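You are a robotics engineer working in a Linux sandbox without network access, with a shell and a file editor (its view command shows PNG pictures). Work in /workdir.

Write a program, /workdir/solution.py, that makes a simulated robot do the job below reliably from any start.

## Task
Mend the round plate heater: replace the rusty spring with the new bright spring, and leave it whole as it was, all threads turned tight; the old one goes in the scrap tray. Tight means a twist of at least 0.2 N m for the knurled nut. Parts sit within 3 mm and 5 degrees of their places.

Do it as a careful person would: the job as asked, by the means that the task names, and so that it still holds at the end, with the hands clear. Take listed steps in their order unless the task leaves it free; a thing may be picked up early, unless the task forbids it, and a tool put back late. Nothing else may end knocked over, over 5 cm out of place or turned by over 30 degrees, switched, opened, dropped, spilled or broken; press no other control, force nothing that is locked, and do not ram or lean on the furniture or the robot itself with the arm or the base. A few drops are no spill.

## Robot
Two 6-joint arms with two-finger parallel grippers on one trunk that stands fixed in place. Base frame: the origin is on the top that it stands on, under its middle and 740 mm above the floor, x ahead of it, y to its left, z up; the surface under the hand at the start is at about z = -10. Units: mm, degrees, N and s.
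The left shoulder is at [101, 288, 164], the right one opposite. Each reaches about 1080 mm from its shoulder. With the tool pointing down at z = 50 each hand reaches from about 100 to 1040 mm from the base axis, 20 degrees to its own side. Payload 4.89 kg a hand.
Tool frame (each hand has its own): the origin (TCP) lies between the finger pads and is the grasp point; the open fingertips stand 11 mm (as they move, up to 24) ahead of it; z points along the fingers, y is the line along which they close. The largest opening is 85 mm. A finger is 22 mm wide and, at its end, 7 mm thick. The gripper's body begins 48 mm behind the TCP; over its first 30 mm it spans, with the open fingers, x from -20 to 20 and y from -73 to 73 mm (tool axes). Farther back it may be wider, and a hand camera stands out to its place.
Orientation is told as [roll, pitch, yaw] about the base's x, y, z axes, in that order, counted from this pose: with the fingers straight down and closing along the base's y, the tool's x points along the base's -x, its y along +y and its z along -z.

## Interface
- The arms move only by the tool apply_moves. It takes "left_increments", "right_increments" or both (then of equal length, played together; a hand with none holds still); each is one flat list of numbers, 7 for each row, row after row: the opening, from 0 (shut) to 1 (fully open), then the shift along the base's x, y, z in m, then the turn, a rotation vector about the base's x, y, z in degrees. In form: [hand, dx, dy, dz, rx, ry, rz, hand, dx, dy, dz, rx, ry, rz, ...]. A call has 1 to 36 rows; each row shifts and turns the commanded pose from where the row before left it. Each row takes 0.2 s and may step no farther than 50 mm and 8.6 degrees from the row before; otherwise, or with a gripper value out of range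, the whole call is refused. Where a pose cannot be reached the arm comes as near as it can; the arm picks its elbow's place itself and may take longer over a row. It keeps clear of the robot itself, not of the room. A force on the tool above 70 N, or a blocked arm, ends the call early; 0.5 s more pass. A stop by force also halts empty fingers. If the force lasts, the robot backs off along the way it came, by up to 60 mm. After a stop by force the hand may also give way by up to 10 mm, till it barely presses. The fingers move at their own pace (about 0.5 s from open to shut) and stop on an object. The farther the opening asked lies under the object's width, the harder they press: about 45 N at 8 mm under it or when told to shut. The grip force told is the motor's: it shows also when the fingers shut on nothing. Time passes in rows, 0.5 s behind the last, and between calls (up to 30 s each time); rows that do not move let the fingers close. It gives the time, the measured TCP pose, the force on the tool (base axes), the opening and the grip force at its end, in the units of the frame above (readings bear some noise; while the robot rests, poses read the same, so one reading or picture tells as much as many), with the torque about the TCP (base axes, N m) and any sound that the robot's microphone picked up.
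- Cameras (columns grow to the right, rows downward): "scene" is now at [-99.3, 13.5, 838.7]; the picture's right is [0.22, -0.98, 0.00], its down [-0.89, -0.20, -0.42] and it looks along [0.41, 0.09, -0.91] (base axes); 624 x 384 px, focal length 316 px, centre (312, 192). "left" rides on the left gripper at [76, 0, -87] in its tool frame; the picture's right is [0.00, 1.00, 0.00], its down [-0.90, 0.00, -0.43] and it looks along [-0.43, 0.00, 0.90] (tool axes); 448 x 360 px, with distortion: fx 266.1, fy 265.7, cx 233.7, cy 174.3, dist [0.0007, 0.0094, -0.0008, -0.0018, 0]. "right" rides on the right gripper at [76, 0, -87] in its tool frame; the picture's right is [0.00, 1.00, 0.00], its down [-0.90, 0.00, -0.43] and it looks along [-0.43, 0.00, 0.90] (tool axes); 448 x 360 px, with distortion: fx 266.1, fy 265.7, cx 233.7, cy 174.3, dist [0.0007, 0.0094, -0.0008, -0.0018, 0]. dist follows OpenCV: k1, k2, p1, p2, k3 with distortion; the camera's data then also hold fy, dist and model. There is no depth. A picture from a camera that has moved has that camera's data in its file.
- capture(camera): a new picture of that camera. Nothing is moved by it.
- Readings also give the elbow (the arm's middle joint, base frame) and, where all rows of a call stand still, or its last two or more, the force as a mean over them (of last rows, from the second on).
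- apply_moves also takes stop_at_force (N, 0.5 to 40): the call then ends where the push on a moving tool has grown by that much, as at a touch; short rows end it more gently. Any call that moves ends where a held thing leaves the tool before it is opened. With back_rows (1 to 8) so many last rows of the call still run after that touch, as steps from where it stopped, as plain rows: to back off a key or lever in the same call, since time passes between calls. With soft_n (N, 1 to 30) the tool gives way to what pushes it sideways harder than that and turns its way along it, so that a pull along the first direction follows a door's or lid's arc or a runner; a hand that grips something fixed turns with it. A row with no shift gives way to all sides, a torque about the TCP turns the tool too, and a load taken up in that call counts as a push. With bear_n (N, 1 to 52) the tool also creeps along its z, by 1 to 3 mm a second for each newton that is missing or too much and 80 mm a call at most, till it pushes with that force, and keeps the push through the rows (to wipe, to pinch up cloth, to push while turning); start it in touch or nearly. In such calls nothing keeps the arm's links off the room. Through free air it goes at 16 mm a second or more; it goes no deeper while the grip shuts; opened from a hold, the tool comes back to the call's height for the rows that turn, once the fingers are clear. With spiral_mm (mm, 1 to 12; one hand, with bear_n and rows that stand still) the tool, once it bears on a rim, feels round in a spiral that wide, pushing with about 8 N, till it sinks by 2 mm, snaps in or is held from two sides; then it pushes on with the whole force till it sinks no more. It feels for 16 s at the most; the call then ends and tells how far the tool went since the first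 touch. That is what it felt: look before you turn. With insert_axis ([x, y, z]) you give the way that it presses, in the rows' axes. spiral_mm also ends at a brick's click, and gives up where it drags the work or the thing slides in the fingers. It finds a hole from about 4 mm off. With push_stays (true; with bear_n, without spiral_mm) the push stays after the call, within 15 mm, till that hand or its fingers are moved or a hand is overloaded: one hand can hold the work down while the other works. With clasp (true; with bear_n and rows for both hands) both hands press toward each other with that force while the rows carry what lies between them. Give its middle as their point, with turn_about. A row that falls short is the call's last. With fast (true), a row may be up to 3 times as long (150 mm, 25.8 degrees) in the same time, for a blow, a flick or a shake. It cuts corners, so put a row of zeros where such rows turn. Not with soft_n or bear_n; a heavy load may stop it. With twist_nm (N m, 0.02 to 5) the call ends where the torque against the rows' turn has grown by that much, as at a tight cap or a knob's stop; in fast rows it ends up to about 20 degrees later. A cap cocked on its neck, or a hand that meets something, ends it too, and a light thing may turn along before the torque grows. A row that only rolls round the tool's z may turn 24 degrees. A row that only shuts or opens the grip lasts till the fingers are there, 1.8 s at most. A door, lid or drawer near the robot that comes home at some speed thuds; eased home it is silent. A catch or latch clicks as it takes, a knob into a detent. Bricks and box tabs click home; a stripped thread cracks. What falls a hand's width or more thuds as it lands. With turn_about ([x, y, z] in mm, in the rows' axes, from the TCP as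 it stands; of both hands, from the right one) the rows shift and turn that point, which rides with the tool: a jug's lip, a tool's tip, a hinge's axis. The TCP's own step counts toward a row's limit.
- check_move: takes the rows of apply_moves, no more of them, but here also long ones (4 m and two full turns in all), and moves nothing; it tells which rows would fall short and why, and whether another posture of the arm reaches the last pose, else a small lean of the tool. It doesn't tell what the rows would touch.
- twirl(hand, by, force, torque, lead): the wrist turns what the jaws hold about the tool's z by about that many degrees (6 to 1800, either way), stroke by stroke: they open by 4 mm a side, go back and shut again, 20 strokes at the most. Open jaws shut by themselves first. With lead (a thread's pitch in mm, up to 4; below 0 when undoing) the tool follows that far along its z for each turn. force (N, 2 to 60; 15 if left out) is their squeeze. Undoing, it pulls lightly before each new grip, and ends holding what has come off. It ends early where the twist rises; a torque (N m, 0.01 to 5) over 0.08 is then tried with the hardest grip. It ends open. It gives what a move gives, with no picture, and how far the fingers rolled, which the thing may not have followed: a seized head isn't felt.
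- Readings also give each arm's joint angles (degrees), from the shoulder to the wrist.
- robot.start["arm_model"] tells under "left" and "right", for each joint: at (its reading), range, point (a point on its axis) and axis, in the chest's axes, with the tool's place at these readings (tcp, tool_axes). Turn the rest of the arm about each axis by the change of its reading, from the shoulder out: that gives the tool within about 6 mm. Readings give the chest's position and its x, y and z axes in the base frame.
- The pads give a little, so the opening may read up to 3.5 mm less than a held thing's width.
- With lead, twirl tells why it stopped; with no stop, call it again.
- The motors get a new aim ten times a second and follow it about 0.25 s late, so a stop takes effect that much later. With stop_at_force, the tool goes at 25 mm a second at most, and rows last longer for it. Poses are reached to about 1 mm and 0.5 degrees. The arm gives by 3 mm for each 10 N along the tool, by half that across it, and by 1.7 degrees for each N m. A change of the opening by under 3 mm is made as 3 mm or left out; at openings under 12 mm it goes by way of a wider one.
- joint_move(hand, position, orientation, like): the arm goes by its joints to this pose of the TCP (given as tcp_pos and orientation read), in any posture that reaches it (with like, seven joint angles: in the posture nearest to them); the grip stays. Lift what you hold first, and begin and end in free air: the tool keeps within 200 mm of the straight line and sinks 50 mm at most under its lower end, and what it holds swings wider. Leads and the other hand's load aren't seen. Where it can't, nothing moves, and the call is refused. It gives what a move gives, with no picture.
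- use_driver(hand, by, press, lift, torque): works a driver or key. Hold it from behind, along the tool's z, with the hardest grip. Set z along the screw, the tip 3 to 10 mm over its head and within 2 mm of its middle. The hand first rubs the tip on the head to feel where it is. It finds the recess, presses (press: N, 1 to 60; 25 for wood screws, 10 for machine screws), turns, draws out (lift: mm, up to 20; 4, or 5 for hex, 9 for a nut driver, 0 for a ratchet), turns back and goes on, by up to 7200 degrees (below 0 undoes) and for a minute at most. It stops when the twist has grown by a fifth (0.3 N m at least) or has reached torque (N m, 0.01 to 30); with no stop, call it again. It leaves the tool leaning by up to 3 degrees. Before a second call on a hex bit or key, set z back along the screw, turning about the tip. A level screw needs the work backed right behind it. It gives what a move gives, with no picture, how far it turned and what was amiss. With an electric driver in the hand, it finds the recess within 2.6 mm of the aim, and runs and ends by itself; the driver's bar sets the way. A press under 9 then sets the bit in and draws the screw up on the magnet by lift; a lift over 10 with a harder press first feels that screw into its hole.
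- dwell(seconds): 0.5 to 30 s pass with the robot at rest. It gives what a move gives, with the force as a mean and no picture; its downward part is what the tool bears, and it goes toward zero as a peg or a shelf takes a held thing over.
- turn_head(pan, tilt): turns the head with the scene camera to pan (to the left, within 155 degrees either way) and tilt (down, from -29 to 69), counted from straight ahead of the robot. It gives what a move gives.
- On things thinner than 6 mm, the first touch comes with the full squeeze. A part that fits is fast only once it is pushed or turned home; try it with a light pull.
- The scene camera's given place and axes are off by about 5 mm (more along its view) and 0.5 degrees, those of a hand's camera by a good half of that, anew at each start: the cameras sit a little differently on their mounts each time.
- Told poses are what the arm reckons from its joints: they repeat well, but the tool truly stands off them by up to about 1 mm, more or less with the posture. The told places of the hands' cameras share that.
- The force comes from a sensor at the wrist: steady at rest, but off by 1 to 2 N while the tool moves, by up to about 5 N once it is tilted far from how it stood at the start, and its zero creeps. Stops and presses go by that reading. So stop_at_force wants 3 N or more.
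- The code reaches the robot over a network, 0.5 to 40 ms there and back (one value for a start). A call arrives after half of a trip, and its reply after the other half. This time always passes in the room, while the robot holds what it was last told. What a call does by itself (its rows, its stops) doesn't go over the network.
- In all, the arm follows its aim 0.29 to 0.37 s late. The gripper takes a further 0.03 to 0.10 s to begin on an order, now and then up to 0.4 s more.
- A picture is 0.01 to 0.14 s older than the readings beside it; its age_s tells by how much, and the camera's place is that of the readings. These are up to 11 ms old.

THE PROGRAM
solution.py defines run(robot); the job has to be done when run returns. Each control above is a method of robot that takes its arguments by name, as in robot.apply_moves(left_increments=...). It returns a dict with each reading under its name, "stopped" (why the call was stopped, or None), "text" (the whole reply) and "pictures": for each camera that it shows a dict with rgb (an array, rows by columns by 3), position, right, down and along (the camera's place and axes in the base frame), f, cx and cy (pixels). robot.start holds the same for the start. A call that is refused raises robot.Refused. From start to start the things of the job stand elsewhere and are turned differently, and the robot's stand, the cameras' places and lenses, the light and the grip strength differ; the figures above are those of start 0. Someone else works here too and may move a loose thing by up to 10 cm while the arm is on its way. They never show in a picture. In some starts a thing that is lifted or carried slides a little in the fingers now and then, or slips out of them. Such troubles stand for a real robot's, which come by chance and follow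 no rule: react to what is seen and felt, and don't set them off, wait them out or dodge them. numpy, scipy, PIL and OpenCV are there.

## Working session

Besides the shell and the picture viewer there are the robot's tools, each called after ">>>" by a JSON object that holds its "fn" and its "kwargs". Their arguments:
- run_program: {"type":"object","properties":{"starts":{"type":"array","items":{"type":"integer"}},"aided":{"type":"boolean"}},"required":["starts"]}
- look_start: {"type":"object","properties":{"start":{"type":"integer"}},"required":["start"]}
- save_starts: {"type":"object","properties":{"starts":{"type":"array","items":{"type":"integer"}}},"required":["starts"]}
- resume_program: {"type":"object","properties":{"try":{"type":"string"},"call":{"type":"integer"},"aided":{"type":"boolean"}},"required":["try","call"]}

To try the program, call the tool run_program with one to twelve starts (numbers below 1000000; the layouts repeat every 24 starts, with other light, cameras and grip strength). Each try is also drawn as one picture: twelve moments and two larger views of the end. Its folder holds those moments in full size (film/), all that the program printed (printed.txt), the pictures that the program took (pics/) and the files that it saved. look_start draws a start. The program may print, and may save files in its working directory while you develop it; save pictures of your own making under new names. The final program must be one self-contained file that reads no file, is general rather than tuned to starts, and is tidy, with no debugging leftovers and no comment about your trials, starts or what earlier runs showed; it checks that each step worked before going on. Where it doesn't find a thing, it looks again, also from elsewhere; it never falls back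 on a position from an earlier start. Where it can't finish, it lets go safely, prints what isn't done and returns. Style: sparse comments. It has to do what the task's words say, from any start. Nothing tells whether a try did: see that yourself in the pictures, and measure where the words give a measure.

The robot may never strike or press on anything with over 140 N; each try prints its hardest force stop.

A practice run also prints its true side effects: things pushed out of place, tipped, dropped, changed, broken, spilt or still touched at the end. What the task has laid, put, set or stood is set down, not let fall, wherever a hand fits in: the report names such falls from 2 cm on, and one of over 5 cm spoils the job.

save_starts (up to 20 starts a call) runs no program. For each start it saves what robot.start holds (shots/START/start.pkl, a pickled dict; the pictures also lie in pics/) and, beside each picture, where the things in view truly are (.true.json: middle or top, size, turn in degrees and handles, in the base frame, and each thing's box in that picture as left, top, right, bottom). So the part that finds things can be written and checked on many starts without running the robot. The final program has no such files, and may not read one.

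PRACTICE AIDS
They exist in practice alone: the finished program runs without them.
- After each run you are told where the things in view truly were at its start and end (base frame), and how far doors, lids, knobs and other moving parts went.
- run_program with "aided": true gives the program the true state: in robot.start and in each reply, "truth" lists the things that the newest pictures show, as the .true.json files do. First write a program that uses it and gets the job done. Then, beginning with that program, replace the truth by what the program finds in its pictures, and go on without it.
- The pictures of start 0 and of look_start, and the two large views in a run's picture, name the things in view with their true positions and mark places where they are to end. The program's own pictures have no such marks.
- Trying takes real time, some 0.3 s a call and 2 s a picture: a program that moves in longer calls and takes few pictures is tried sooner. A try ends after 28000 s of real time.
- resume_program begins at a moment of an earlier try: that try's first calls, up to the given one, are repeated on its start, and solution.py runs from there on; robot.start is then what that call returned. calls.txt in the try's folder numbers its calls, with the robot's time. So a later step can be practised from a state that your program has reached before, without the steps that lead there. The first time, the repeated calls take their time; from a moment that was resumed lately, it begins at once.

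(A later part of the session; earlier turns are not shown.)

View /workdir/pics/m0.png

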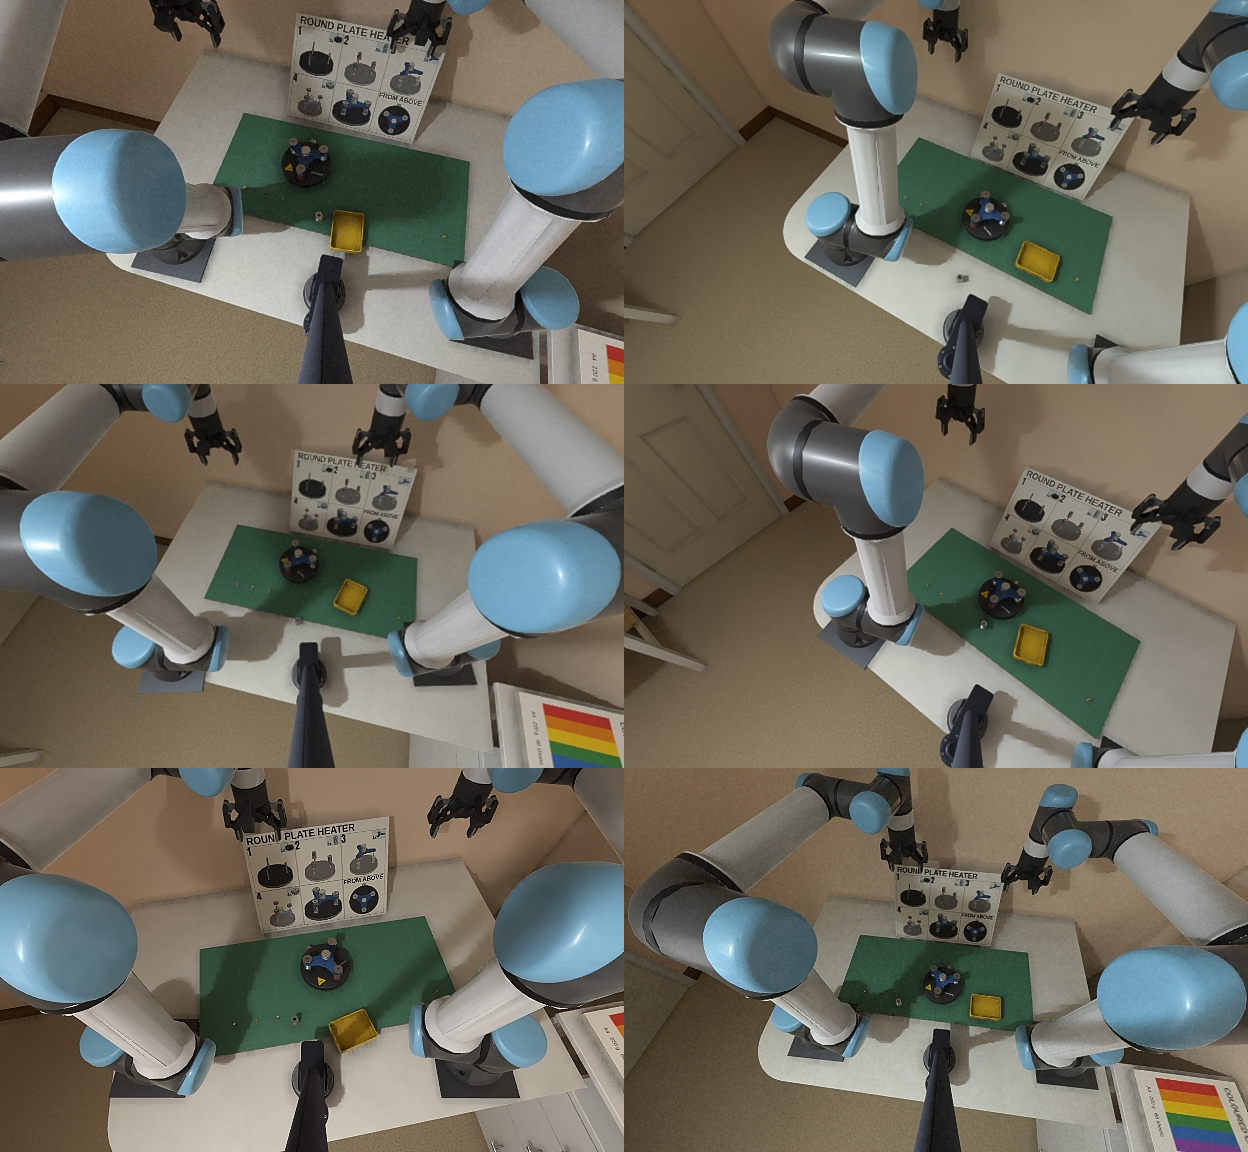

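View /workdir/pics/m1.png

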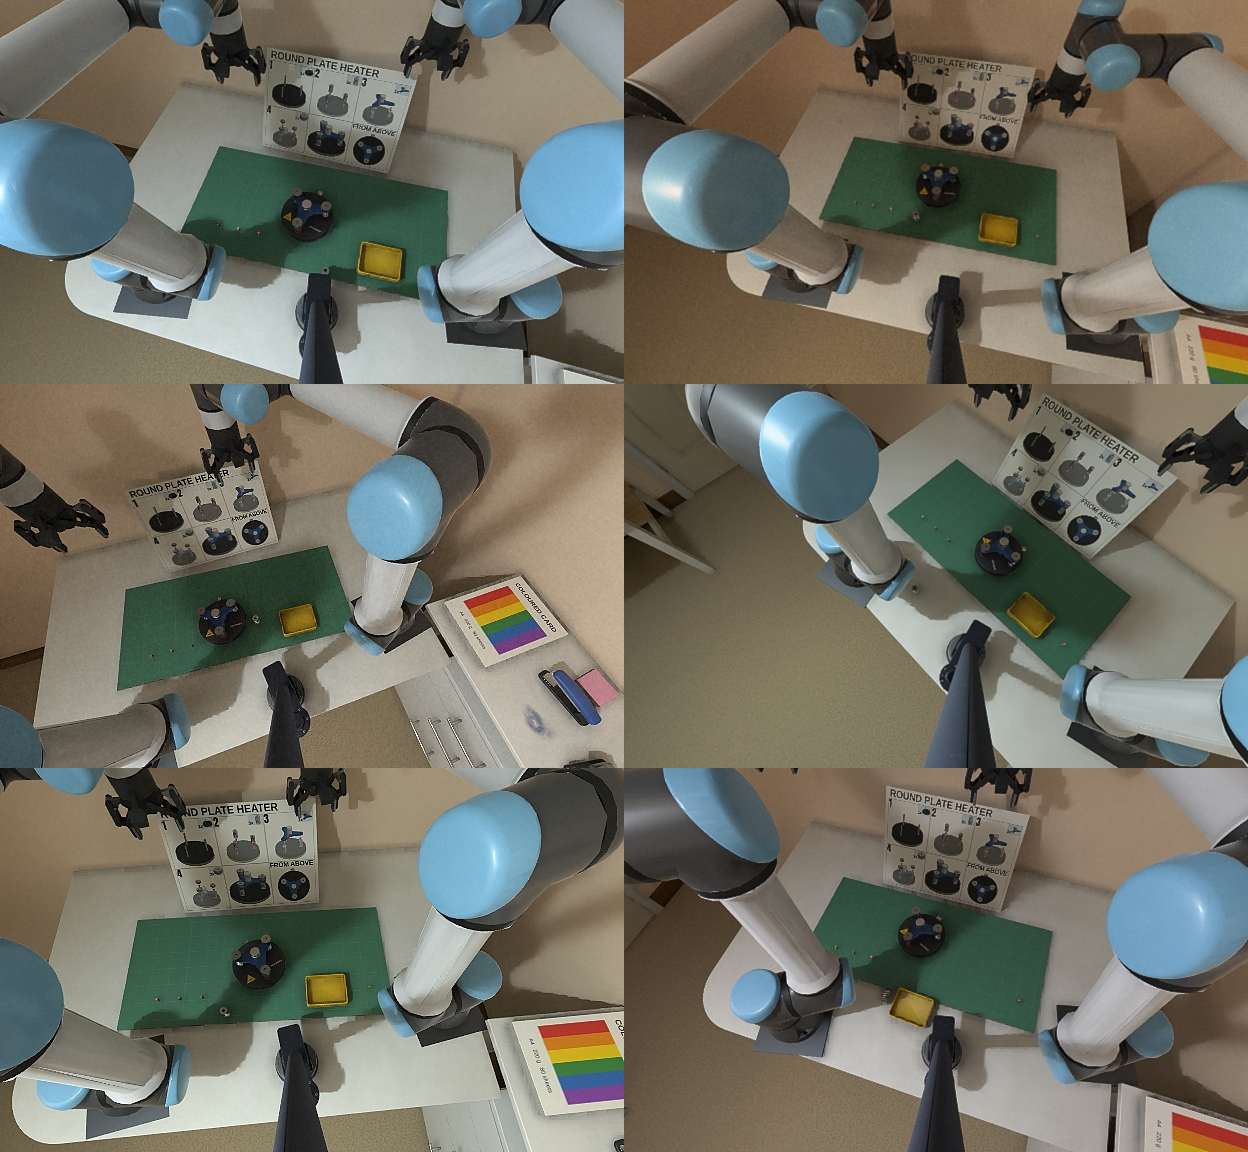

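View /workdir/pics/m2.png

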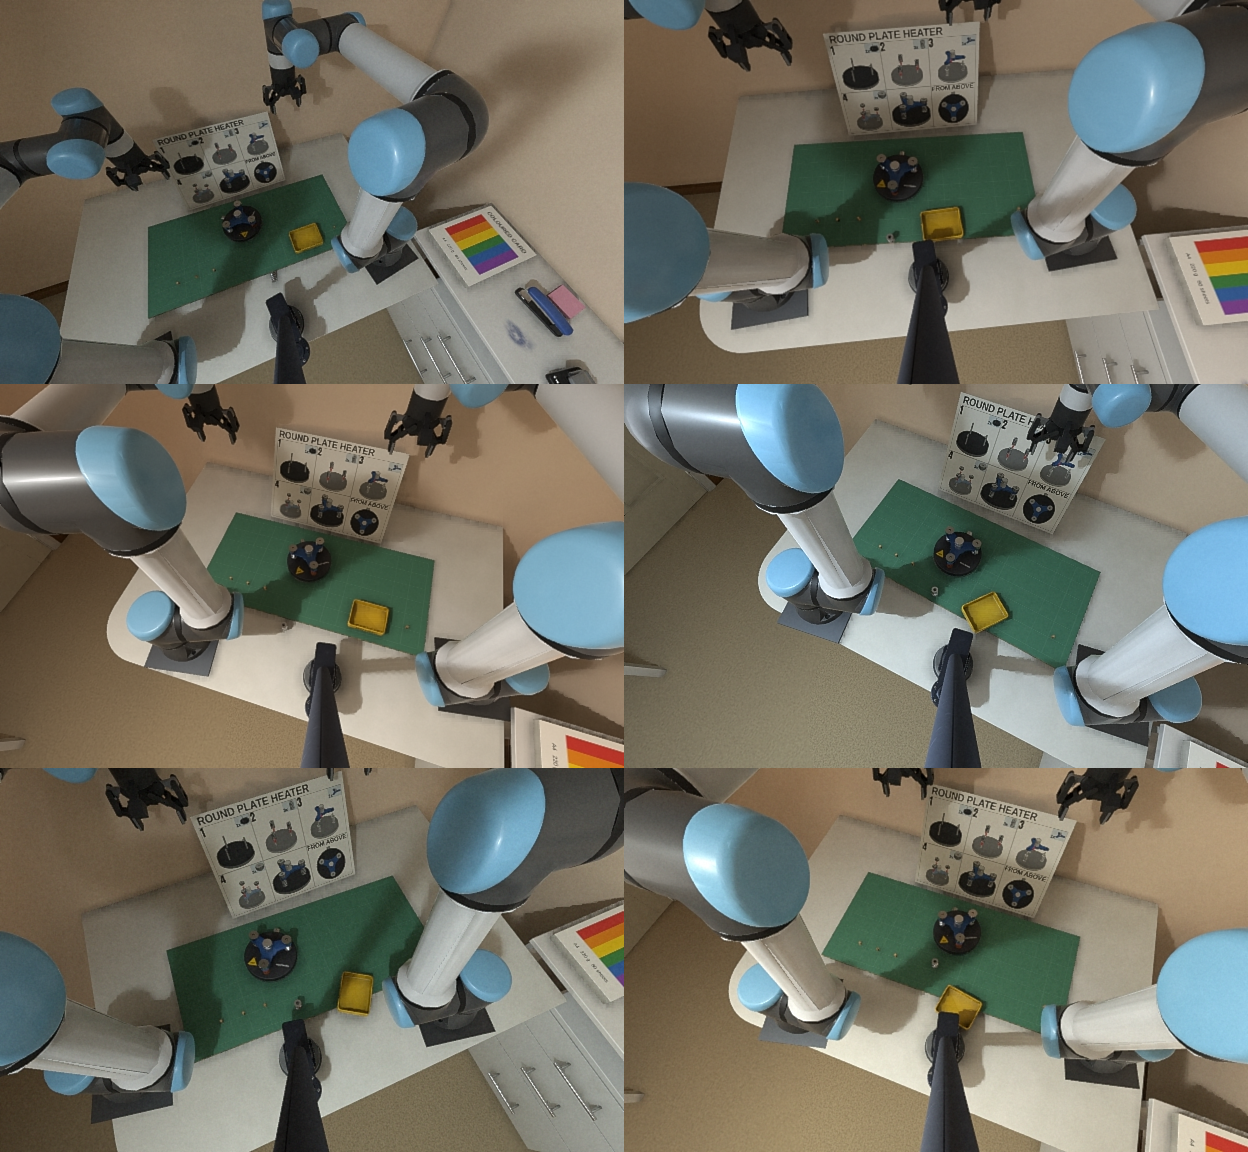

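View /workdir/pics/m3.png

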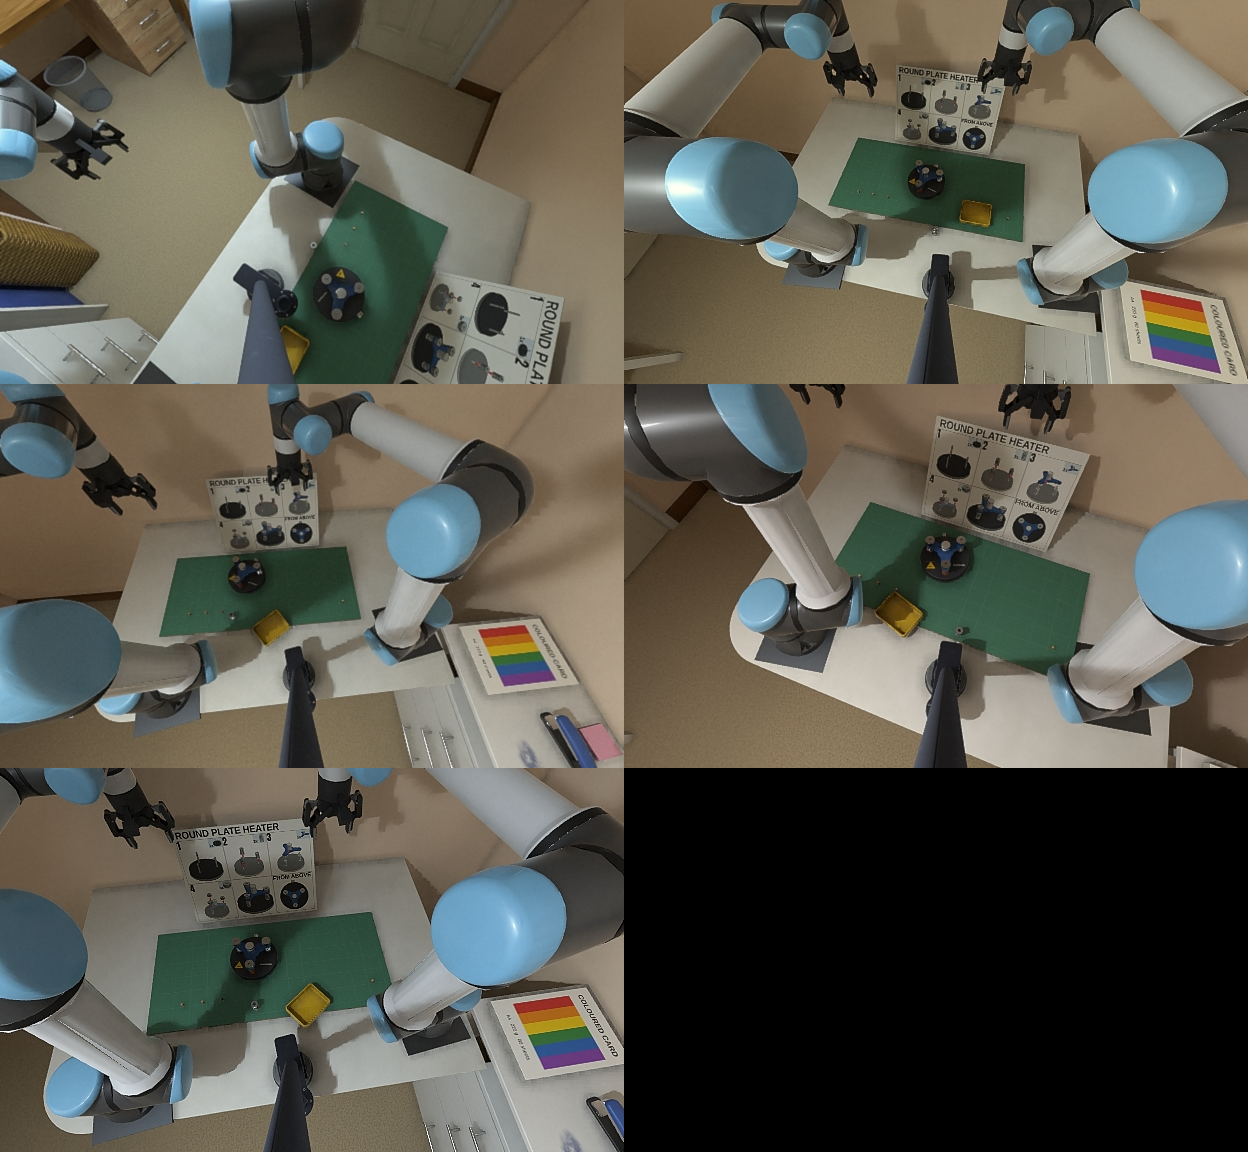

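>>> {"fn": "look_start", "kwargs": {"start": 19}}

```text
time_s: 0.0
left_tcp_pos: [471.8, -47.0, 254.5]
left_orientation: [0.0, 0.0, -0.1]
left_wrist_force: [-0.2, 0.2, 0.0]
left_ft_torque: [-0.02, -0.03, 0.0]
left_gripper_width: 85.3
left_gripper_force: 0.0
left_joint angles: [36.1, 16.8, 0.0, 84.1, 100.9, 90.0, 36.1]
left_elbow: [155.0, 342.1, 571.1]
right_tcp_pos: [463.1, -632.5, 294.2]
right_orientation: [-0.1, 0.1, -0.1]
right_wrist_force: [-0.1, -0.2, 0.1]
right_ft_torque: [0.03, -0.02, 0.0]
right_gripper_width: 85.3
right_gripper_force: 0.1
right_joint angles: [-44.8, -7.1, 0.0, 104.4, 97.2, 90.1, -44.7]
right_elbow: [27.1, -378.0, 586.1]
chest position: [0.2, 0.2, 164.0]
chest axes: [[1.0, -0.0002, 0.0], [0.0002, 1.0, 0.0], [0.0, 0.0, 1.0]]
head pan, tilt: [-57.8, 68.8]
pictures: runs/003_start19/pics/000_scene.png, runs/003_start19/pics/000_right.png, runs/003_start19/pics/000_left.png
```

```bash
cd /workdir; mkdir -p dev; cat > dev/base.py <<'E'
import numpy as np, cv2, pickle
from scipy.spatial.transform import Rotation as Rot
R0=np.diag([-1.,1.,-1.])
def rot_of(o): return Rot.from_euler('xyz',o,degrees=True).as_matrix()@R0
class Arm:
    def __init__(s,robot,side):
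        s.r=robot;s.side=side;s.last=robot.start
        s.p=np.array(s.last[side+'_tcp_pos'],float);s.R=rot_of(s.last[side+'_orientation']);s.g=min(1,s.last[side+'_gripper_width']/85)
    def rd(s,k): return np.array(s.last[s.side+'_'+k])
    def sync(s):
        s.p=s.rd('tcp_pos').astype(float);s.R=rot_of(s.rd('orientation'))
    def log(s,t=''):
        print(t,'t',s.last['time_s'],'p',s.rd('tcp_pos'),s.rd('orientation'),'F',s.rd('wrist_force'),s.rd('ft_torque'),'w',s.rd('gripper_width'),s.rd('gripper_force'),'j',s.rd('joint angles'),'stop',s.last['stopped'])
    def go(s,p=None,o=None,g=None,step=40,n=None,hold=0,**kw):
        p=s.p if p is None else np.array(p,float)
        R=s.R if o is None else rot_of(o)
        if g is not None: s.g=g/85
        rv=Rot.from_matrix(R@s.R.T).as_rotvec(degrees=True)
        d=p-s.p
        n=n or int(max(1,np.ceil(np.linalg.norm(d)/step),np.ceil(np.linalg.norm(rv)/8)))
        rows=[[s.g,*(d/n/1000),*(rv/n)]]*n+[[s.g,0,0,0,0,0,0]]*hold
        for i in range(0,len(rows),36):
            s.last=s.r.apply_moves(**{s.side+'_increments':[float(x) for r in rows[i:i+36] for x in r]},**kw)
        s.p,s.R=p,R
        if s.last['stopped'] or kw: s.sync()
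        return s.last
    def snap(s,name):
        r=s.r.capture(camera=s.side)
        pickle.dump(r,open(name+'.pkl','wb'))
        return r
def things(r,name): return [t for t in r['truth'] if t['name']==name]
E
cat dev/base.py > solution.py; cat >> solution.py <<'E'
def run(robot):
    print(robot.start['truth'])
    print([x for x in dir(robot) if not x.startswith('_')])
    T=robot.start['truth']
    if isinstance(T,dict): T=T['things']
    h=np.array([t for t in T if t['name']=='round plate heater'][0]['centre'])
    a=Arm(robot,'left')
    r=a.go([h[0],h[1],300]);print(r['text'],r.keys(),r['pictures'].keys())
    a.snap('a0')
    a.go([h[0]+20,h[1],160]);a.log();a.snap('a1')
    a.go([h[0],h[1],125]);a.log();a.snap('a2')
    a.go([h[0]+50,h[1]-80,250],[0,-40,0]);a.log();a.snap('a3')
    a.go([h[0]-60,h[1],150],[0,-30,0]);a.log();a.snap('a4')
    a.go([h[0]-100,h[1],90],[0,-35,0]);a.log();a.snap('a5')
    a.go([h[0]-100,h[1],150],[0,0,0]);a.log()
    a.go([260,260,110],[0,0,0]);a.log();a.snap('a6')
    a.go([215,55,100],[0,0,0]);a.log();a.snap('a7')
    a.go([195,55,60],[0,0,0]);a.log();a.snap('a8')
E
```

```text
(no output)
```

>>> {"fn": "run_program", "kwargs": {"starts": [0], "aided": true}}

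```text
start 0: the program ran to its end; ended at 16 s after 19 calls; force stops 0; side effects: none; picture: runs/004_start0/film.png
truly, at the start (base frame, mm): round plate heater middle [357.0, 126.0, 39.0], turned -93.0 degrees; bright spring middle [195.0, 55.0, 15.0], turned -30.0 degrees; bright spring middle [376.0, 80.0, 43.0], turned -93.0 degrees; bright spring middle [381.0, 170.0, 43.0], turned -93.0 degrees; spring bracket middle [339.0, 127.0, 78.0], turned -93.0 degrees; knurled nut middle [300.0, 130.0, 73.0], turned -93.0 degrees; knurled nut middle [376.0, 80.0, 73.0], turned -93.0 degrees; knurled nut middle [381.0, 170.0, 73.0], turned -93.0 degrees; rusty spring middle [300.0, 130.0, 43.0], turned -93.0 degrees; scrap tray top [171.0, -29.0, 3.0], turned -176.0 degrees; leaflet middle [618.0, 20.0, 123.0], turned -94.0 degrees; green project board middle [325.0, 13.0, 2.0], turned -92.0 degrees
truly, at the end (base frame, mm): round plate heater middle [357.0, 126.0, 39.0], turned -93.0 degrees; bright spring middle [195.0, 55.0, 15.0], turned -30.0 degrees; spring bracket middle [339.0, 127.0, 78.0], turned -93.0 degrees; knurled nut middle [381.0, 170.0, 73.0], turned -93.0 degrees; rusty spring middle [300.0, 130.0, 43.0], turned -93.0 degrees; scrap tray top [171.0, -29.0, 3.0], turned -176.0 degrees; scrap tray middle [171.0, -29.0, 12.0], turned -176.0 degrees; green project board middle [325.0, 13.0, 2.0], turned -92.0 degrees; leaflet middle [618.0, 20.0, 123.0], turned -94.0 degrees
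_torque: [-0.05, 0.1, 0.01]
left_gripper_width: 85.3
left_gripper_force: 0.0
left_joint angles: [26.1, -12.9, 0.0, 108.3, 95.3, 90.1, 26.1]
left_elbow: [-28.1, 454.9, 577.8]
right_tcp_pos: [615.2, -98.4, 253.4]
right_orientation: [0.0, 0.0, 0.0]
right_wrist_force: [0.2, -0.1, 0.1]
right_ft_torque: [0.02, 0.03, 0.0]
right_gripper_width: 85.3
right_gripper_force: 0.2
right_joint angles: [18.0, 19.5, 0.0, 80.7, 100.2, 90.0, 18.0]
right_elbow: [191.9, -369.9, 565.0]
left joints allow a turn about the tool's z of: [200.0, -150.0]
chest position: [-0.1, 0.0, 164.0]
chest axes: [[1.0, 0.0, 0.0], [0.0, 1.0, 0.0], [0.0, 0.0, 1.0]]
head pan, tilt: [12.5, 65.1] dict_keys(['stopped', 'text', 'time_s', 'left_tcp_pos', 'left_orientation', 'left_wrist_force', 'left_ft_torque', 'left_gripper_width', 'left_gripper_force', 'left_joint angles', 'left_elbow', 'right_tcp_pos', 'right_orientation', 'right_wrist_force', 'right_ft_torque', 'right_gripper_width', 'right_gripper_force', 'right_joint angles', 'right_elbow', "left joints allow a turn about the tool's z of", 'chest position', 'chest axes', 'head pan, tilt', 'truth', 'pictures']) dict_keys([])
 t 3.9 p [376.8 126.5 159.6] [0.  0.1 0. ] F [0.2 0.  0.5] [-0.04  0.03  0.01] w 85.3 0.0 j [ 24.7  -4.6   0.  122.9 118.2  90.   24.7] stop None
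 t 5.0 p [356.8 126.3 124.5] [0. 0. 0.] F [ 0.5 -0.1  0.3] [-0.01  0.1   0.03] w 85.3 0.0 j [ 26.   -3.8   0.  128.2 124.4  90.   26. ] stop None
 t 6.7 p [406.5  46.2 249.7] [  0.1 -39.7   0.1] F [ 1.1 -3.3  0.8] [0.33 0.24 0.33] w 85.3 0.1 j [ 44.3  -3.    0.  124.3 151.9 116.6  37. ] stop None
 t 8.3 p [296.4 126.6 149.2] [ -0.3 -30.3   0. ] F [ 1.3 -2.9  1.3] [0.36 0.28 0.25] w 85.3 0.1 j [ 43.3 -14.2   0.  145.2 154.3 110.   39. ] stop None
 t 9.4 p [256.1 126.3  89.4] [  0.2 -35.   -0.2] F [ 1.5 -3.2  2. ] [0.33 0.41 0.31] w 85.3 0.1 j [ 52.4  -2.5   0.  152.7 173.3 117.2  46.7] stop None
 t 11.2 p [257.3 126.4 150.1] [-0.1  0.1 -0.2] F [-0.2  0.  -0.4] [-0.03 -0.02 -0.01] w 85.3 0.0 j [ 33.8 -16.7   0.  133.8 117.2  89.9  33.6] stop None
 t 12.7 p [259.7 260.3 109.6] [-0.3  0.1 -0.2] F [ 0.5 -0.4  0.4] [0.05 0.07 0.01] w 85.3 0.1 j [  6.7 -34.2   0.  148.9 114.7  89.7   6.5] stop None
 t 14.7 p [214.7  54.8  98.8] [ 0.1  0.  -0.2] F [0.4 0.4 0. ] [-0.08  0.07  0.03] w 85.3 0.0 j [ 47.3  -4.2   0.  133.2 129.   90.   47.2] stop None
 t 15.8 p [195.3  55.6  59.6] [ 0.   0.  -0.2] F [ 0.2 -0.3  0.1] [0.02 0.05 0.03] w 85.3 0.0 j [ 49.5  -0.2   0.  137.4 137.1  90.   49.3] stop None
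```

```bash
cd /workdir; ls -R runs/004_start0; head -c 3500 runs/004_start0/printed.txt; cat runs/004_start0/calls.txt | cut -c1-200; cat > dev/mont.py <<'E'
import sys,numpy as np,cv2
out=sys.argv[1];cols=int(sys.argv[2]);sc=float(sys.argv[3]);fs=sys.argv[4:]
ims=[]
for f in fs:
    im=cv2.imread(f); im=cv2.resize(im,None,fx=sc,fy=sc,interpolation=cv2.INTER_CUBIC if sc>1 else cv2.INTER_AREA)
    cv2.putText(im,'/'.join(f.split('/')[-3::2]),(3,12),0,0.4,(0,255,255),1); ims.append(im)
H=max(i.shape[0] for i in ims);W=max(i.shape[1] for i in ims)
ims=[np.pad(i,((0,H-i.shape[0]),(0,W-i.shape[1]),(0,0))) for i in ims]
while len(ims)%cols: ims.append(ims[0]*0)
cv2.imwrite(out,np.vstack([np.hstack(ims[i:i+cols]) for i in range(0,len(ims),cols)]))
E
python3 dev/mont.py pics/m.png 3 1.3 runs/004_start0/pics/0[01][0-9]_left.png
```

```text
runs/004_start0:
a0.pkl
a1.pkl
a2.pkl
a3.pkl
a4.pkl
a5.pkl
a6.pkl
a7.pkl
a8.pkl
calls.txt
film
film.png
pics
printed.txt
solution.py

runs/004_start0/film:
00_0s.png
01_0s.png
02_7s.png
03_7s.png
04_7s.png
05_7s.png
06_13s.png
07_13s.png
08_13s.png
09_13s.png
10_16s.png
11_16s.png

runs/004_start0/pics:
000_left.json
000_left.png
000_right.json
000_right.png
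000_scene.json
000_scene.png
002_left.json
002_left.png
004_left.json
004_left.png
006_left.json
006_left.png
009_left.json
009_left.png
011_left.json
011_left.png
013_left.json
013_left.png
017_left.json
017_left.png
019_left.json
019_left.png
021_left.json
021_left.png
[{'name': 'round plate heater', 'centre': [357.0, 126.0, 39.0], 'size': [150.0, 160.0, 79.0], 'yaw': -93.0, 'tilt': 0, 'foot_top_z': [-1.0, 79.0]}, {'name': 'bright spring', 'centre': [195.0, 55.0, 15.0], 'size': [19.0, 18.0, 32.0], 'yaw': -30.0, 'tilt': 0, 'foot_top_z': [-1.0, 31.0]}, {'name': 'bright spring', 'centre': [376.0, 80.0, 43.0], 'size': [19.0, 18.0, 32.0], 'yaw': -93.0, 'tilt': 0, 'foot_top_z': [27.0, 59.0]}, {'name': 'bright spring', 'centre': [381.0, 170.0, 43.0], 'size': [19.0, 18.0, 32.0], 'yaw': -93.0, 'tilt': 0, 'foot_top_z': [27.0, 59.0]}, {'name': 'spring bracket', 'centre': [339.0, 127.0, 78.0], 'size': [113.0, 102.0, 38.0], 'yaw': -93.0, 'tilt': 0, 'foot_top_z': [59.0, 97.0]}, {'name': 'knurled nut', 'centre': [300.0, 130.0, 73.0], 'size': [26.0, 26.0, 16.0], 'yaw': -93.0, 'tilt': 0, 'foot_top_z': [65.0, 81.0]}, {'name': 'knurled nut', 'centre': [376.0, 80.0, 73.0], 'size': [26.0, 26.0, 16.0], 'yaw': -93.0, 'tilt': 0, 'foot_top_z': [65.0, 81.0]}, {'name': 'knurled nut', 'centre': [381.0, 170.0, 73.0], 'size': [26.0, 26.0, 16.0], 'yaw': -93.0, 'tilt': 0, 'foot_top_z': [65.0, 81.0]}, {'name': 'rusty spring', 'centre': [300.0, 130.0, 43.0], 'size': [19.0, 18.0, 32.0], 'yaw': -93.0, 'tilt': 0, 'foot_top_z': [27.0, 59.0]}, {'name': 'scrap tray', 'top': [171.0, -29.0, 3.0], 'size': [104.0, 79.0], 'yaw': -176.0}, {'name': 'leaflet', 'centre': [618.0, 20.0, 123.0], 'size': [420.0, 193.0, 265.0], 'yaw': -94.0, 'tilt': 0, 'foot_top_z': [-10.0, 256.0]}, {'name': 'green project board', 'centre':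 [325.0, 13.0, 2.0], 'size': [740.0, 340.0, 23.0], 'yaw': -92.0, 'tilt': 0, 'foot_top_z': [-10.0, 13.0]}]
['Refused', 'start']
time_s: 2.4
left_tcp_pos: [356.1, 126.0, 299.6]
left_orientation: [0.1, 0.0, 0.0]
left_wrist_force: [0.4, 0.2, 0.0]
left_ft_torque: [-0.05, 0.1, 0.01]
left_gripper_width: 85.3
left_gripper_force: 0.0
left_joint angles: [26.1, -12.9, 0.0, 108.3, 95.3, 90.1, 26.1]
left_elbow: [-28.1, 454.9, 577.8]
right_tcp_pos: [615.2, -98.4, 253.4]
right_orientation: [0.0, 0.0, 0.0]
right_wrist_force: [0.2, -0.1, 0.1]
right_ft_torque: [0.02, 0.03, 0.0]
right_gripper_width: 85.3
right_gripper_force: 0.2
right_joint angles: [18.0, 19.5, 0.0, 80.7, 100.2, 90.0, 18.0]
right_elbow: [191.9, -369.9, 565.0]
left joints allow a turn about the tool's z of: [200.0, -150.0]
chest position: [-0.1, 0.0, 164.0]
chest axes: [[1.0, 0.0, 0.0], [0.0, 1.0, 0.0], [0.0, 0.0, 1.0]]
head pan, tilt: [12.5, 65.1] dict_keys(['stopped', 'text', 'time_s', 'left_tcp_pos', 'left_orientation', 'left_wrist_force', 'left_ft_torque', 'left_gripper_width', 'left_gripper_force', 'left_joint angles', 'left_elbow', 'right_tcp_pos', 'right_orientation', 'right_wrist_force', 'right_ft_torque', 'right_gripper_width', 'right_gripper_force', 'right_joint angles', 'right_elbow', "left joints allow a turn about the tool's z of", 'chest position', 'chest axes', 'head pan, tilt', 'truth', 'pictures']) dict_keys([])
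 t 3.9 p [376.8 126.5 159.6] [0.  0.1 0. ] F [0.2 0.  0.5] [-0.04  0.03  0.01] w 85.3 0.0 j [ 24.7  -4.6   0.  122.9 118.2  90.   24.7] stop None
 t 5.0 p [356.8 126.3 124.5] [0. 0. 0.] F [ 0.5 -0.1  0.3] [-0.01  0.1   0.03] w 85.3 0.0 j [ 26.   -3.8   0.  128.2 124.4  90.   26. ] stop None
 t 6.7 p [406.5  46.2 249.7] [  0.1 -39.7   0.1] F [ 1.1 -3.3  0.8] [0.33 0.24 0.33] w 85.3 0.1 j [ 44.3  -3.    0.  124.3 151.9 116.6  37. ] stop None
 t 8.3 p [296.4 126.6 149.2] [ -0.3 -30.3   0. ] F [ 1.3 -2.9  1.3] [0.36 0.28 0.25] w 85.3 0.1 j [ 43.3 -14.2   0.  145.2 1541 2.4 s apply_moves
2 2.4 s capture
3 3.9 s apply_moves
4 3.9 s capture
5 5.0 s apply_moves
6 5.0 s capture
7 6.7 s apply_moves
8 6.7 s capture
9 8.3 s apply_moves
10 8.4 s capture
11 9.4 s apply_moves
12 9.5 s capture
13 11.2 s apply_moves
14 12.7 s apply_moves
15 12.7 s capture
16 14.7 s apply_moves
17 14.7 s capture
18 15.8 s apply_moves
19 15.8 s capture
```

View /workdir/pics/m.png

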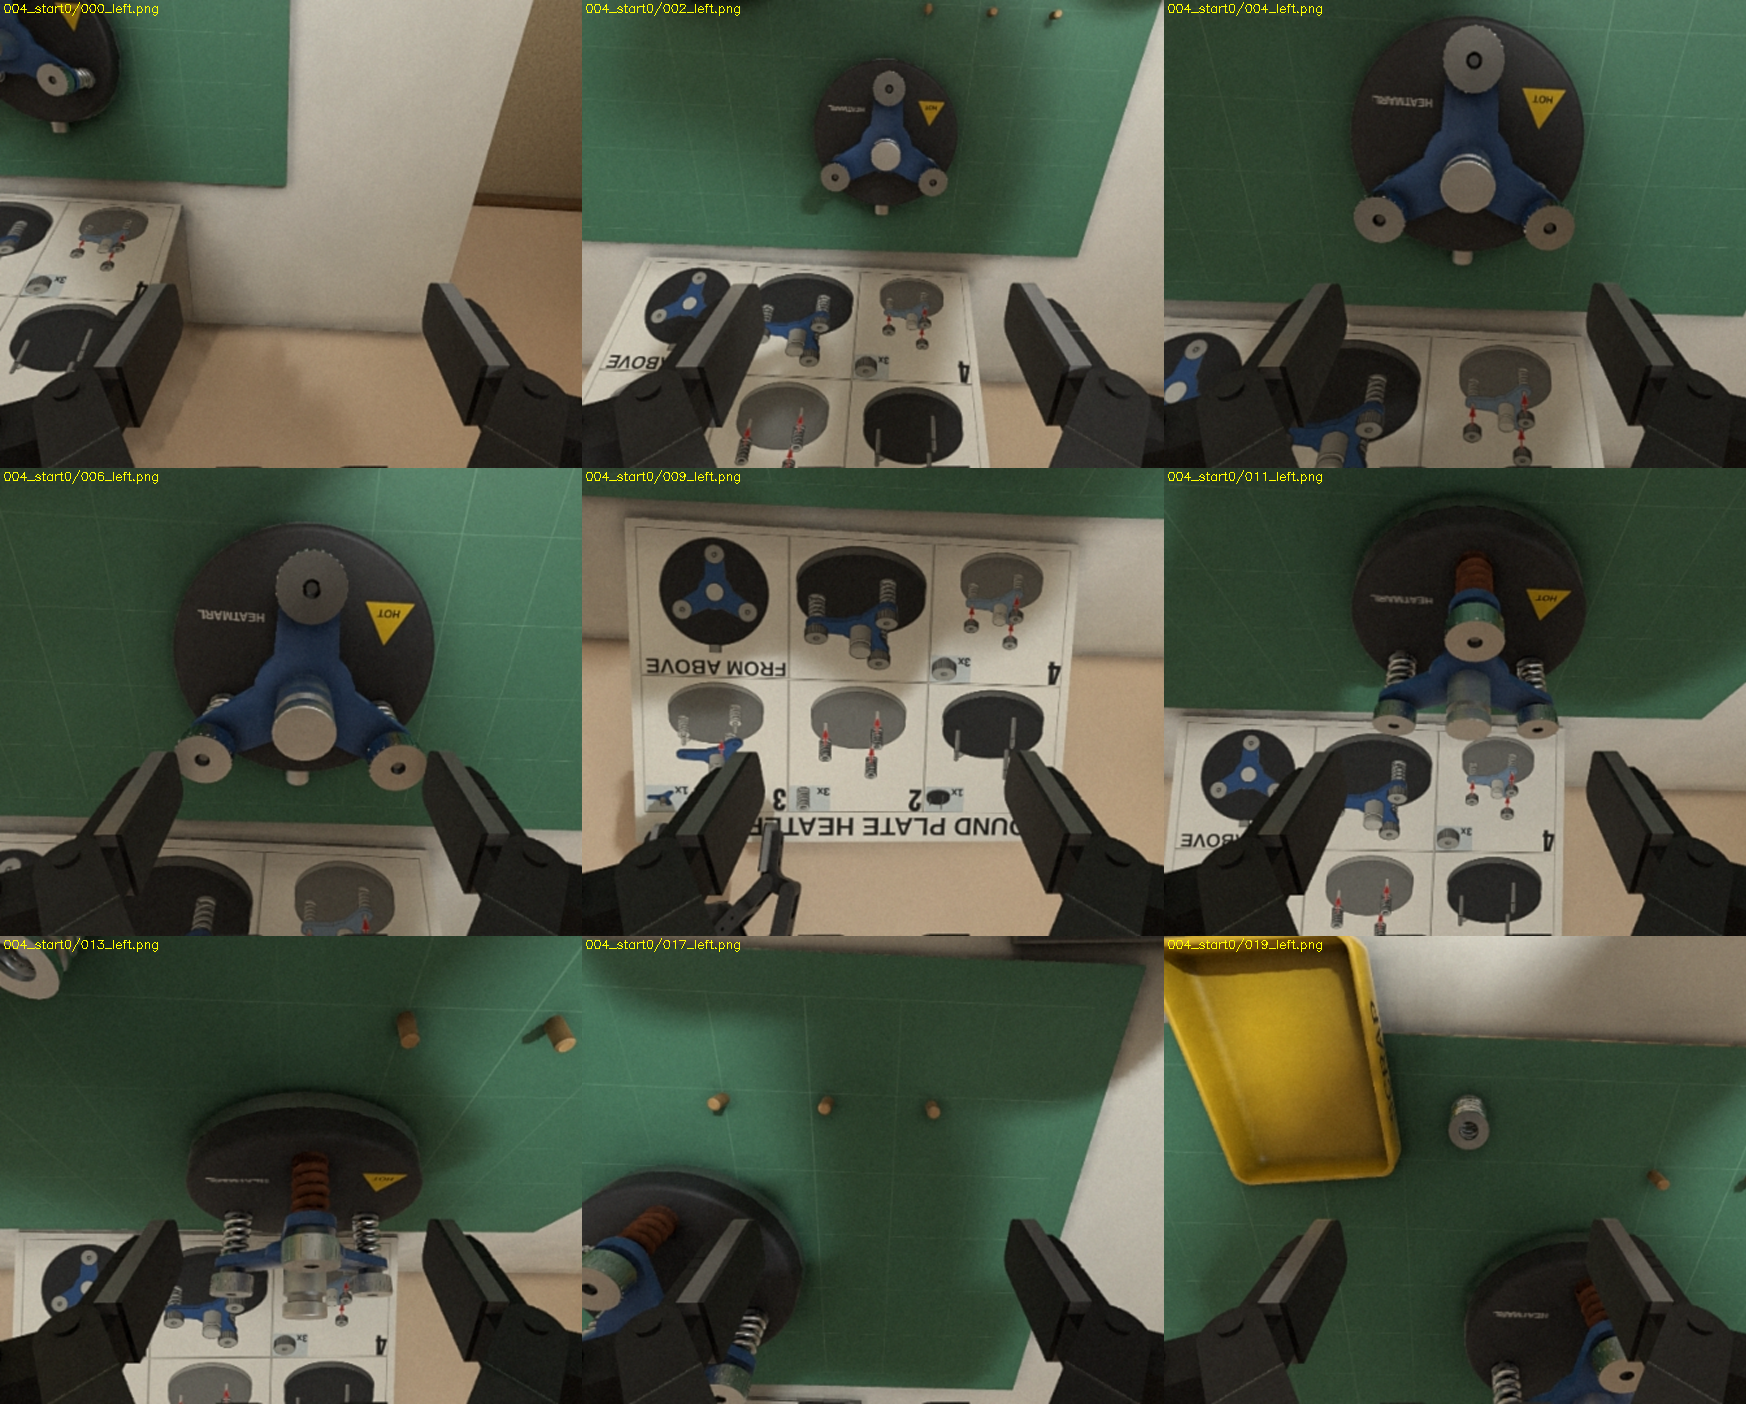

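View /workdir/runs/004_start0/film.png

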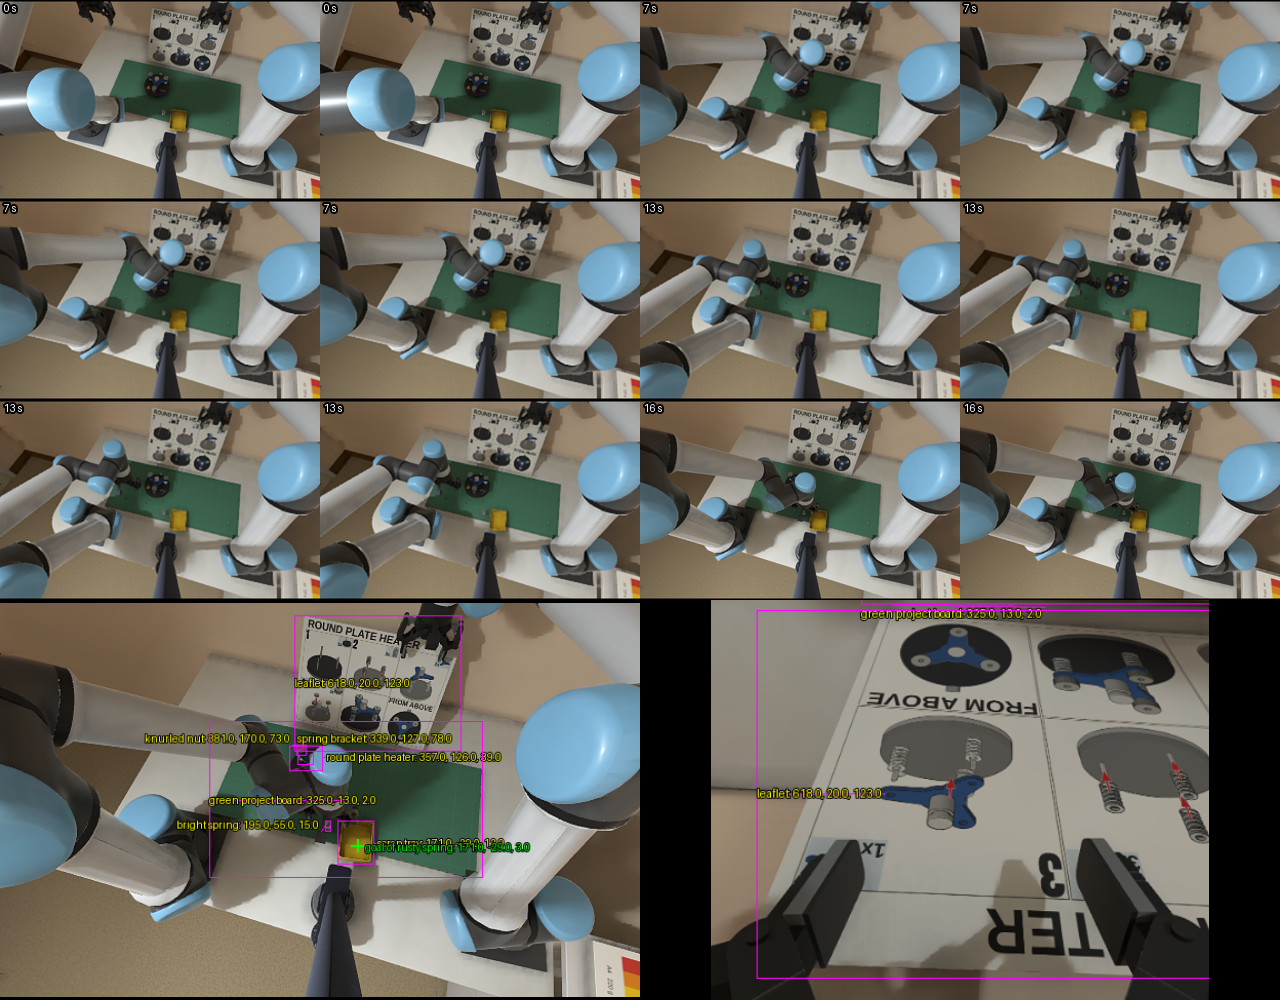

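View /workdir/runs/003_start19/pics/000_scene.png

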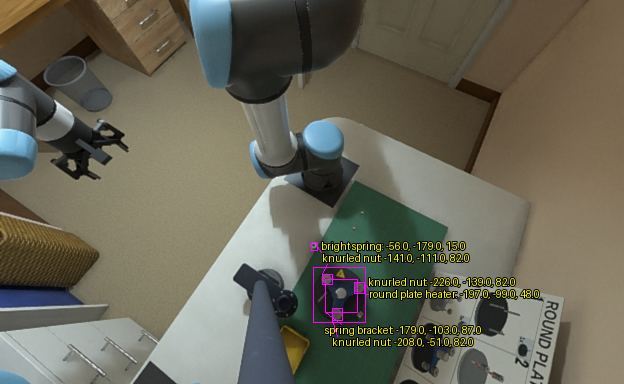

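```bash
cd /workdir; cat dev/base.py > solution.py; cat >> solution.py <<'E'
def extra(r):
    print([l for l in r['text'].split('\n') if not l.startswith(('left_','right_','chest','head','time'))])
def run(robot):
    T=robot.start
    nuts=[np.array(t['centre']) for t in things(T,'knurled nut')]
    a=Arm(robot,'left')
    a.go([400,280,60])
    for g in (85,60,40,34,26,18,0):
        a.go([400,280,30],g=g,hold=3)
        a.go([400,280,0],n=30,stop_at_force=3);a.log(f'g{g}')
        a.go([400,280,30])
    extra(a.last)
    a.go([400,280,150],g=45)
    n=nuts[0]
    a.go([n[0],n[1],150]);a.log()
    a.go([n[0],n[1],115]);a.log();a.snap('a0')
    a.go([n[0],n[1],91],stop_at_force=5);a.log();a.snap('a1')
    for i in range(4):
        a.last=robot.twirl(hand='left',by=-360,force=30,lead=-1.5,torque=1.0);a.log('tw');extra(a.last)
        r=a.snap('b%d'%i)
        print([(t['centre'],t['yaw'],t['tilt']) for t in things(r,'knurled nut')])
E
```

```text
(no output)
```

>>> {"fn": "run_program", "kwargs": {"starts": [0], "aided": true}}

```text
start 0: the program ran to its end; ended at 197 s after 36 calls; force stops 0; side effects: none; picture: runs/005_start0/film.png
truly, at the start (base frame, mm): round plate heater middle [357.0, 126.0, 39.0], turned -93.0 degrees; bright spring middle [195.0, 55.0, 15.0], turned -30.0 degrees; bright spring middle [376.0, 80.0, 43.0], turned -93.0 degrees; bright spring middle [381.0, 170.0, 43.0], turned -93.0 degrees; spring bracket middle [339.0, 127.0, 78.0], turned -93.0 degrees; knurled nut middle [300.0, 130.0, 73.0], turned -93.0 degrees; knurled nut middle [376.0, 80.0, 73.0], turned -93.0 degrees; knurled nut middle [381.0, 170.0, 73.0], turned -93.0 degrees; rusty spring middle [300.0, 130.0, 43.0], turned -93.0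 degrees; scrap tray top [171.0, -29.0, 3.0], turned -176.0 degrees; leaflet middle [618.0, 20.0, 123.0], turned -94.0 degrees; green project board middle [325.0, 13.0, 2.0], turned -92.0 degrees
truly, at the end (base frame, mm): round plate heater middle [357.0, 127.0, 39.0], turned -94.0 degrees; bright spring middle [195.0, 55.0, 15.0], turned -30.0 degrees; bright spring middle [380.0, 171.0, 43.0], turned -94.0 degrees; spring bracket middle [338.0, 128.0, 78.0], turned -94.0 degrees; knurled nut middle [300.0, 130.0, 77.0], turned -112.0 degrees; knurled nut middle [375.0, 81.0, 73.0], turned -93.0 degrees; knurled nut middle [380.0, 171.0, 73.0], turned -93.0 degrees; rusty spring middle [300.0, 130.0, 43.0], turned -94.0 degrees; scrap tray top [171.0, -29.0, 3.0], turned -176.0 degrees; green project board middle [325.0, 13.0, 2.0], turned -92.0 degrees; leaflet middle [618.0, 20.0, 123.0], turned -94.0 degrees; scrap tray middle [171.0, -29.0, 12.0], turned -176.0 degrees
142.8 145.6  90.    1. ] stop stopped in row 10 (left hand): the force on the tool changed by as much as was asked; the commanded pose now lies on the row's line, as far along as the tool got
g18 t 35.0 p [400.  279.8  23.4] [0. 0. 0.] F [ 0.7 -0.3  0.3] [0.04 0.11 0.  ] w 18.5 0.2 j [  1.    2.8   0.  142.8 145.6  90.    1. ] stop stopped in row 9 (left hand): the force on the tool changed by as much as was asked; the commanded pose now lies on the row's line, as far along as the tool got
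g0 t 39.9 p [400.3 280.1  22.9] [0. 0. 0.] F [ 0.3 -0.1 -0.1] [0.   0.03 0.  ] w 0.0 32.1 j [  1.    2.9   0.  142.8 145.6  90.    1. ] stop stopped in row 10 (left hand): the force on the tool changed by as much as was asked; the commanded pose now lies on the row's line, as far along as the tool got
["left joints allow a turn about the tool's z of: [170.0, -170.0]"]
 t 43.6 p [299.4 129.6 149.6] [0. 0. 0.] F [ 0.6  0.  -0.2] [0.01 0.1  0.02] w 45.5 0.0 j [ 29.6 -12.6   0.  131.1 118.5  90.   29.6] stop None
 t 44.5 p [299.7 130.2 115. ] [-0.1  0.1  0. ] F [ 0.1  0.1 -0.1] [-0.04  0.01  0.02] w 45.5 0.0 j [ 29.4  -9.3   0.  134.6 125.2  89.8  29.4] stop None
 t 46.1 p [299.3 130.   90.7] [-0.2  0.1  0. ] F [0.4 0.2 0.1] [-0.05  0.06  0.02] w 45.5 0.1 j [ 29.5  -6.5   0.  136.8 130.3  89.8  29.5] stop None
tw t 83.9 p [299.5 129.9  92.2] [-0.4  0.1 -0.1] F [ 0.2  0.  -0.3] [-0.04  0.04  0.01] w 38.5 0.1 j [ 29.3  -6.8   0.  136.8 130.1  89.6  29.2] stop None
['fingers rolled: -360.0', 'strokes: 4']
[([300.0, 130.0, 74.0], -94.0, 0), ([375.0, 80.0, 73.0], -93.0, 0), ([380.0, 170.0, 73.0], -93.0, 0)]
tw t 121.2 p [299.6 130.3  93.7] [-0.6  0.2  0.2] F [ 0.2 -0.2 -0.6] [0.   0.04 0.02] w 38.5 0.0 j [ 29.1  -7.    0.  136.7 129.8  89.4  29.3] stop None
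['fingers rolled: -360.0', 'strokes: 4']
[([300.0, 130.0, 75.0], -95.0, 0), ([375.0, 81.0, 73.0], -93.0, 0), ([380.0, 170.0, 73.0], -93.0, 0)]
tw t 158.8 p [299.8 130.9  95.3] [-1.2  0.4  0.2] F [ 0.3 -0.2 -0.1] [0.02 0.04 0.01] w 38.5 0.0 j [ 28.5  -7.5   0.  136.8 129.6  88.7  28.7] stop None
['fingers rolled: -360.0', 'strokes: 4']
[([300.0, 130.0, 76.0], -97.0, 0), ([375.0, 81.0, 73.0], -93.0, 0), ([380.0, 170.0, 73.0], -93.0, 0)]
tw t 197.3 p [299.1 131.   97. ] [-1.3  0.4  0.1] F [ 0.2 -0.1 -0.8] [0.01 0.03 0.  ] w 39.3 0.2 j [ 28.6  -7.8   0.  136.8 129.3  88.7  28.7] stop None
['fingers rolled: -360.0', 'strokes: 4']
[([300.0, 130.0, 77.0], -112.0, 0), ([375.0, 81.0, 73.0], -93.0, 0), ([380.0, 171.0, 73.0], -93.0, 0)]
```

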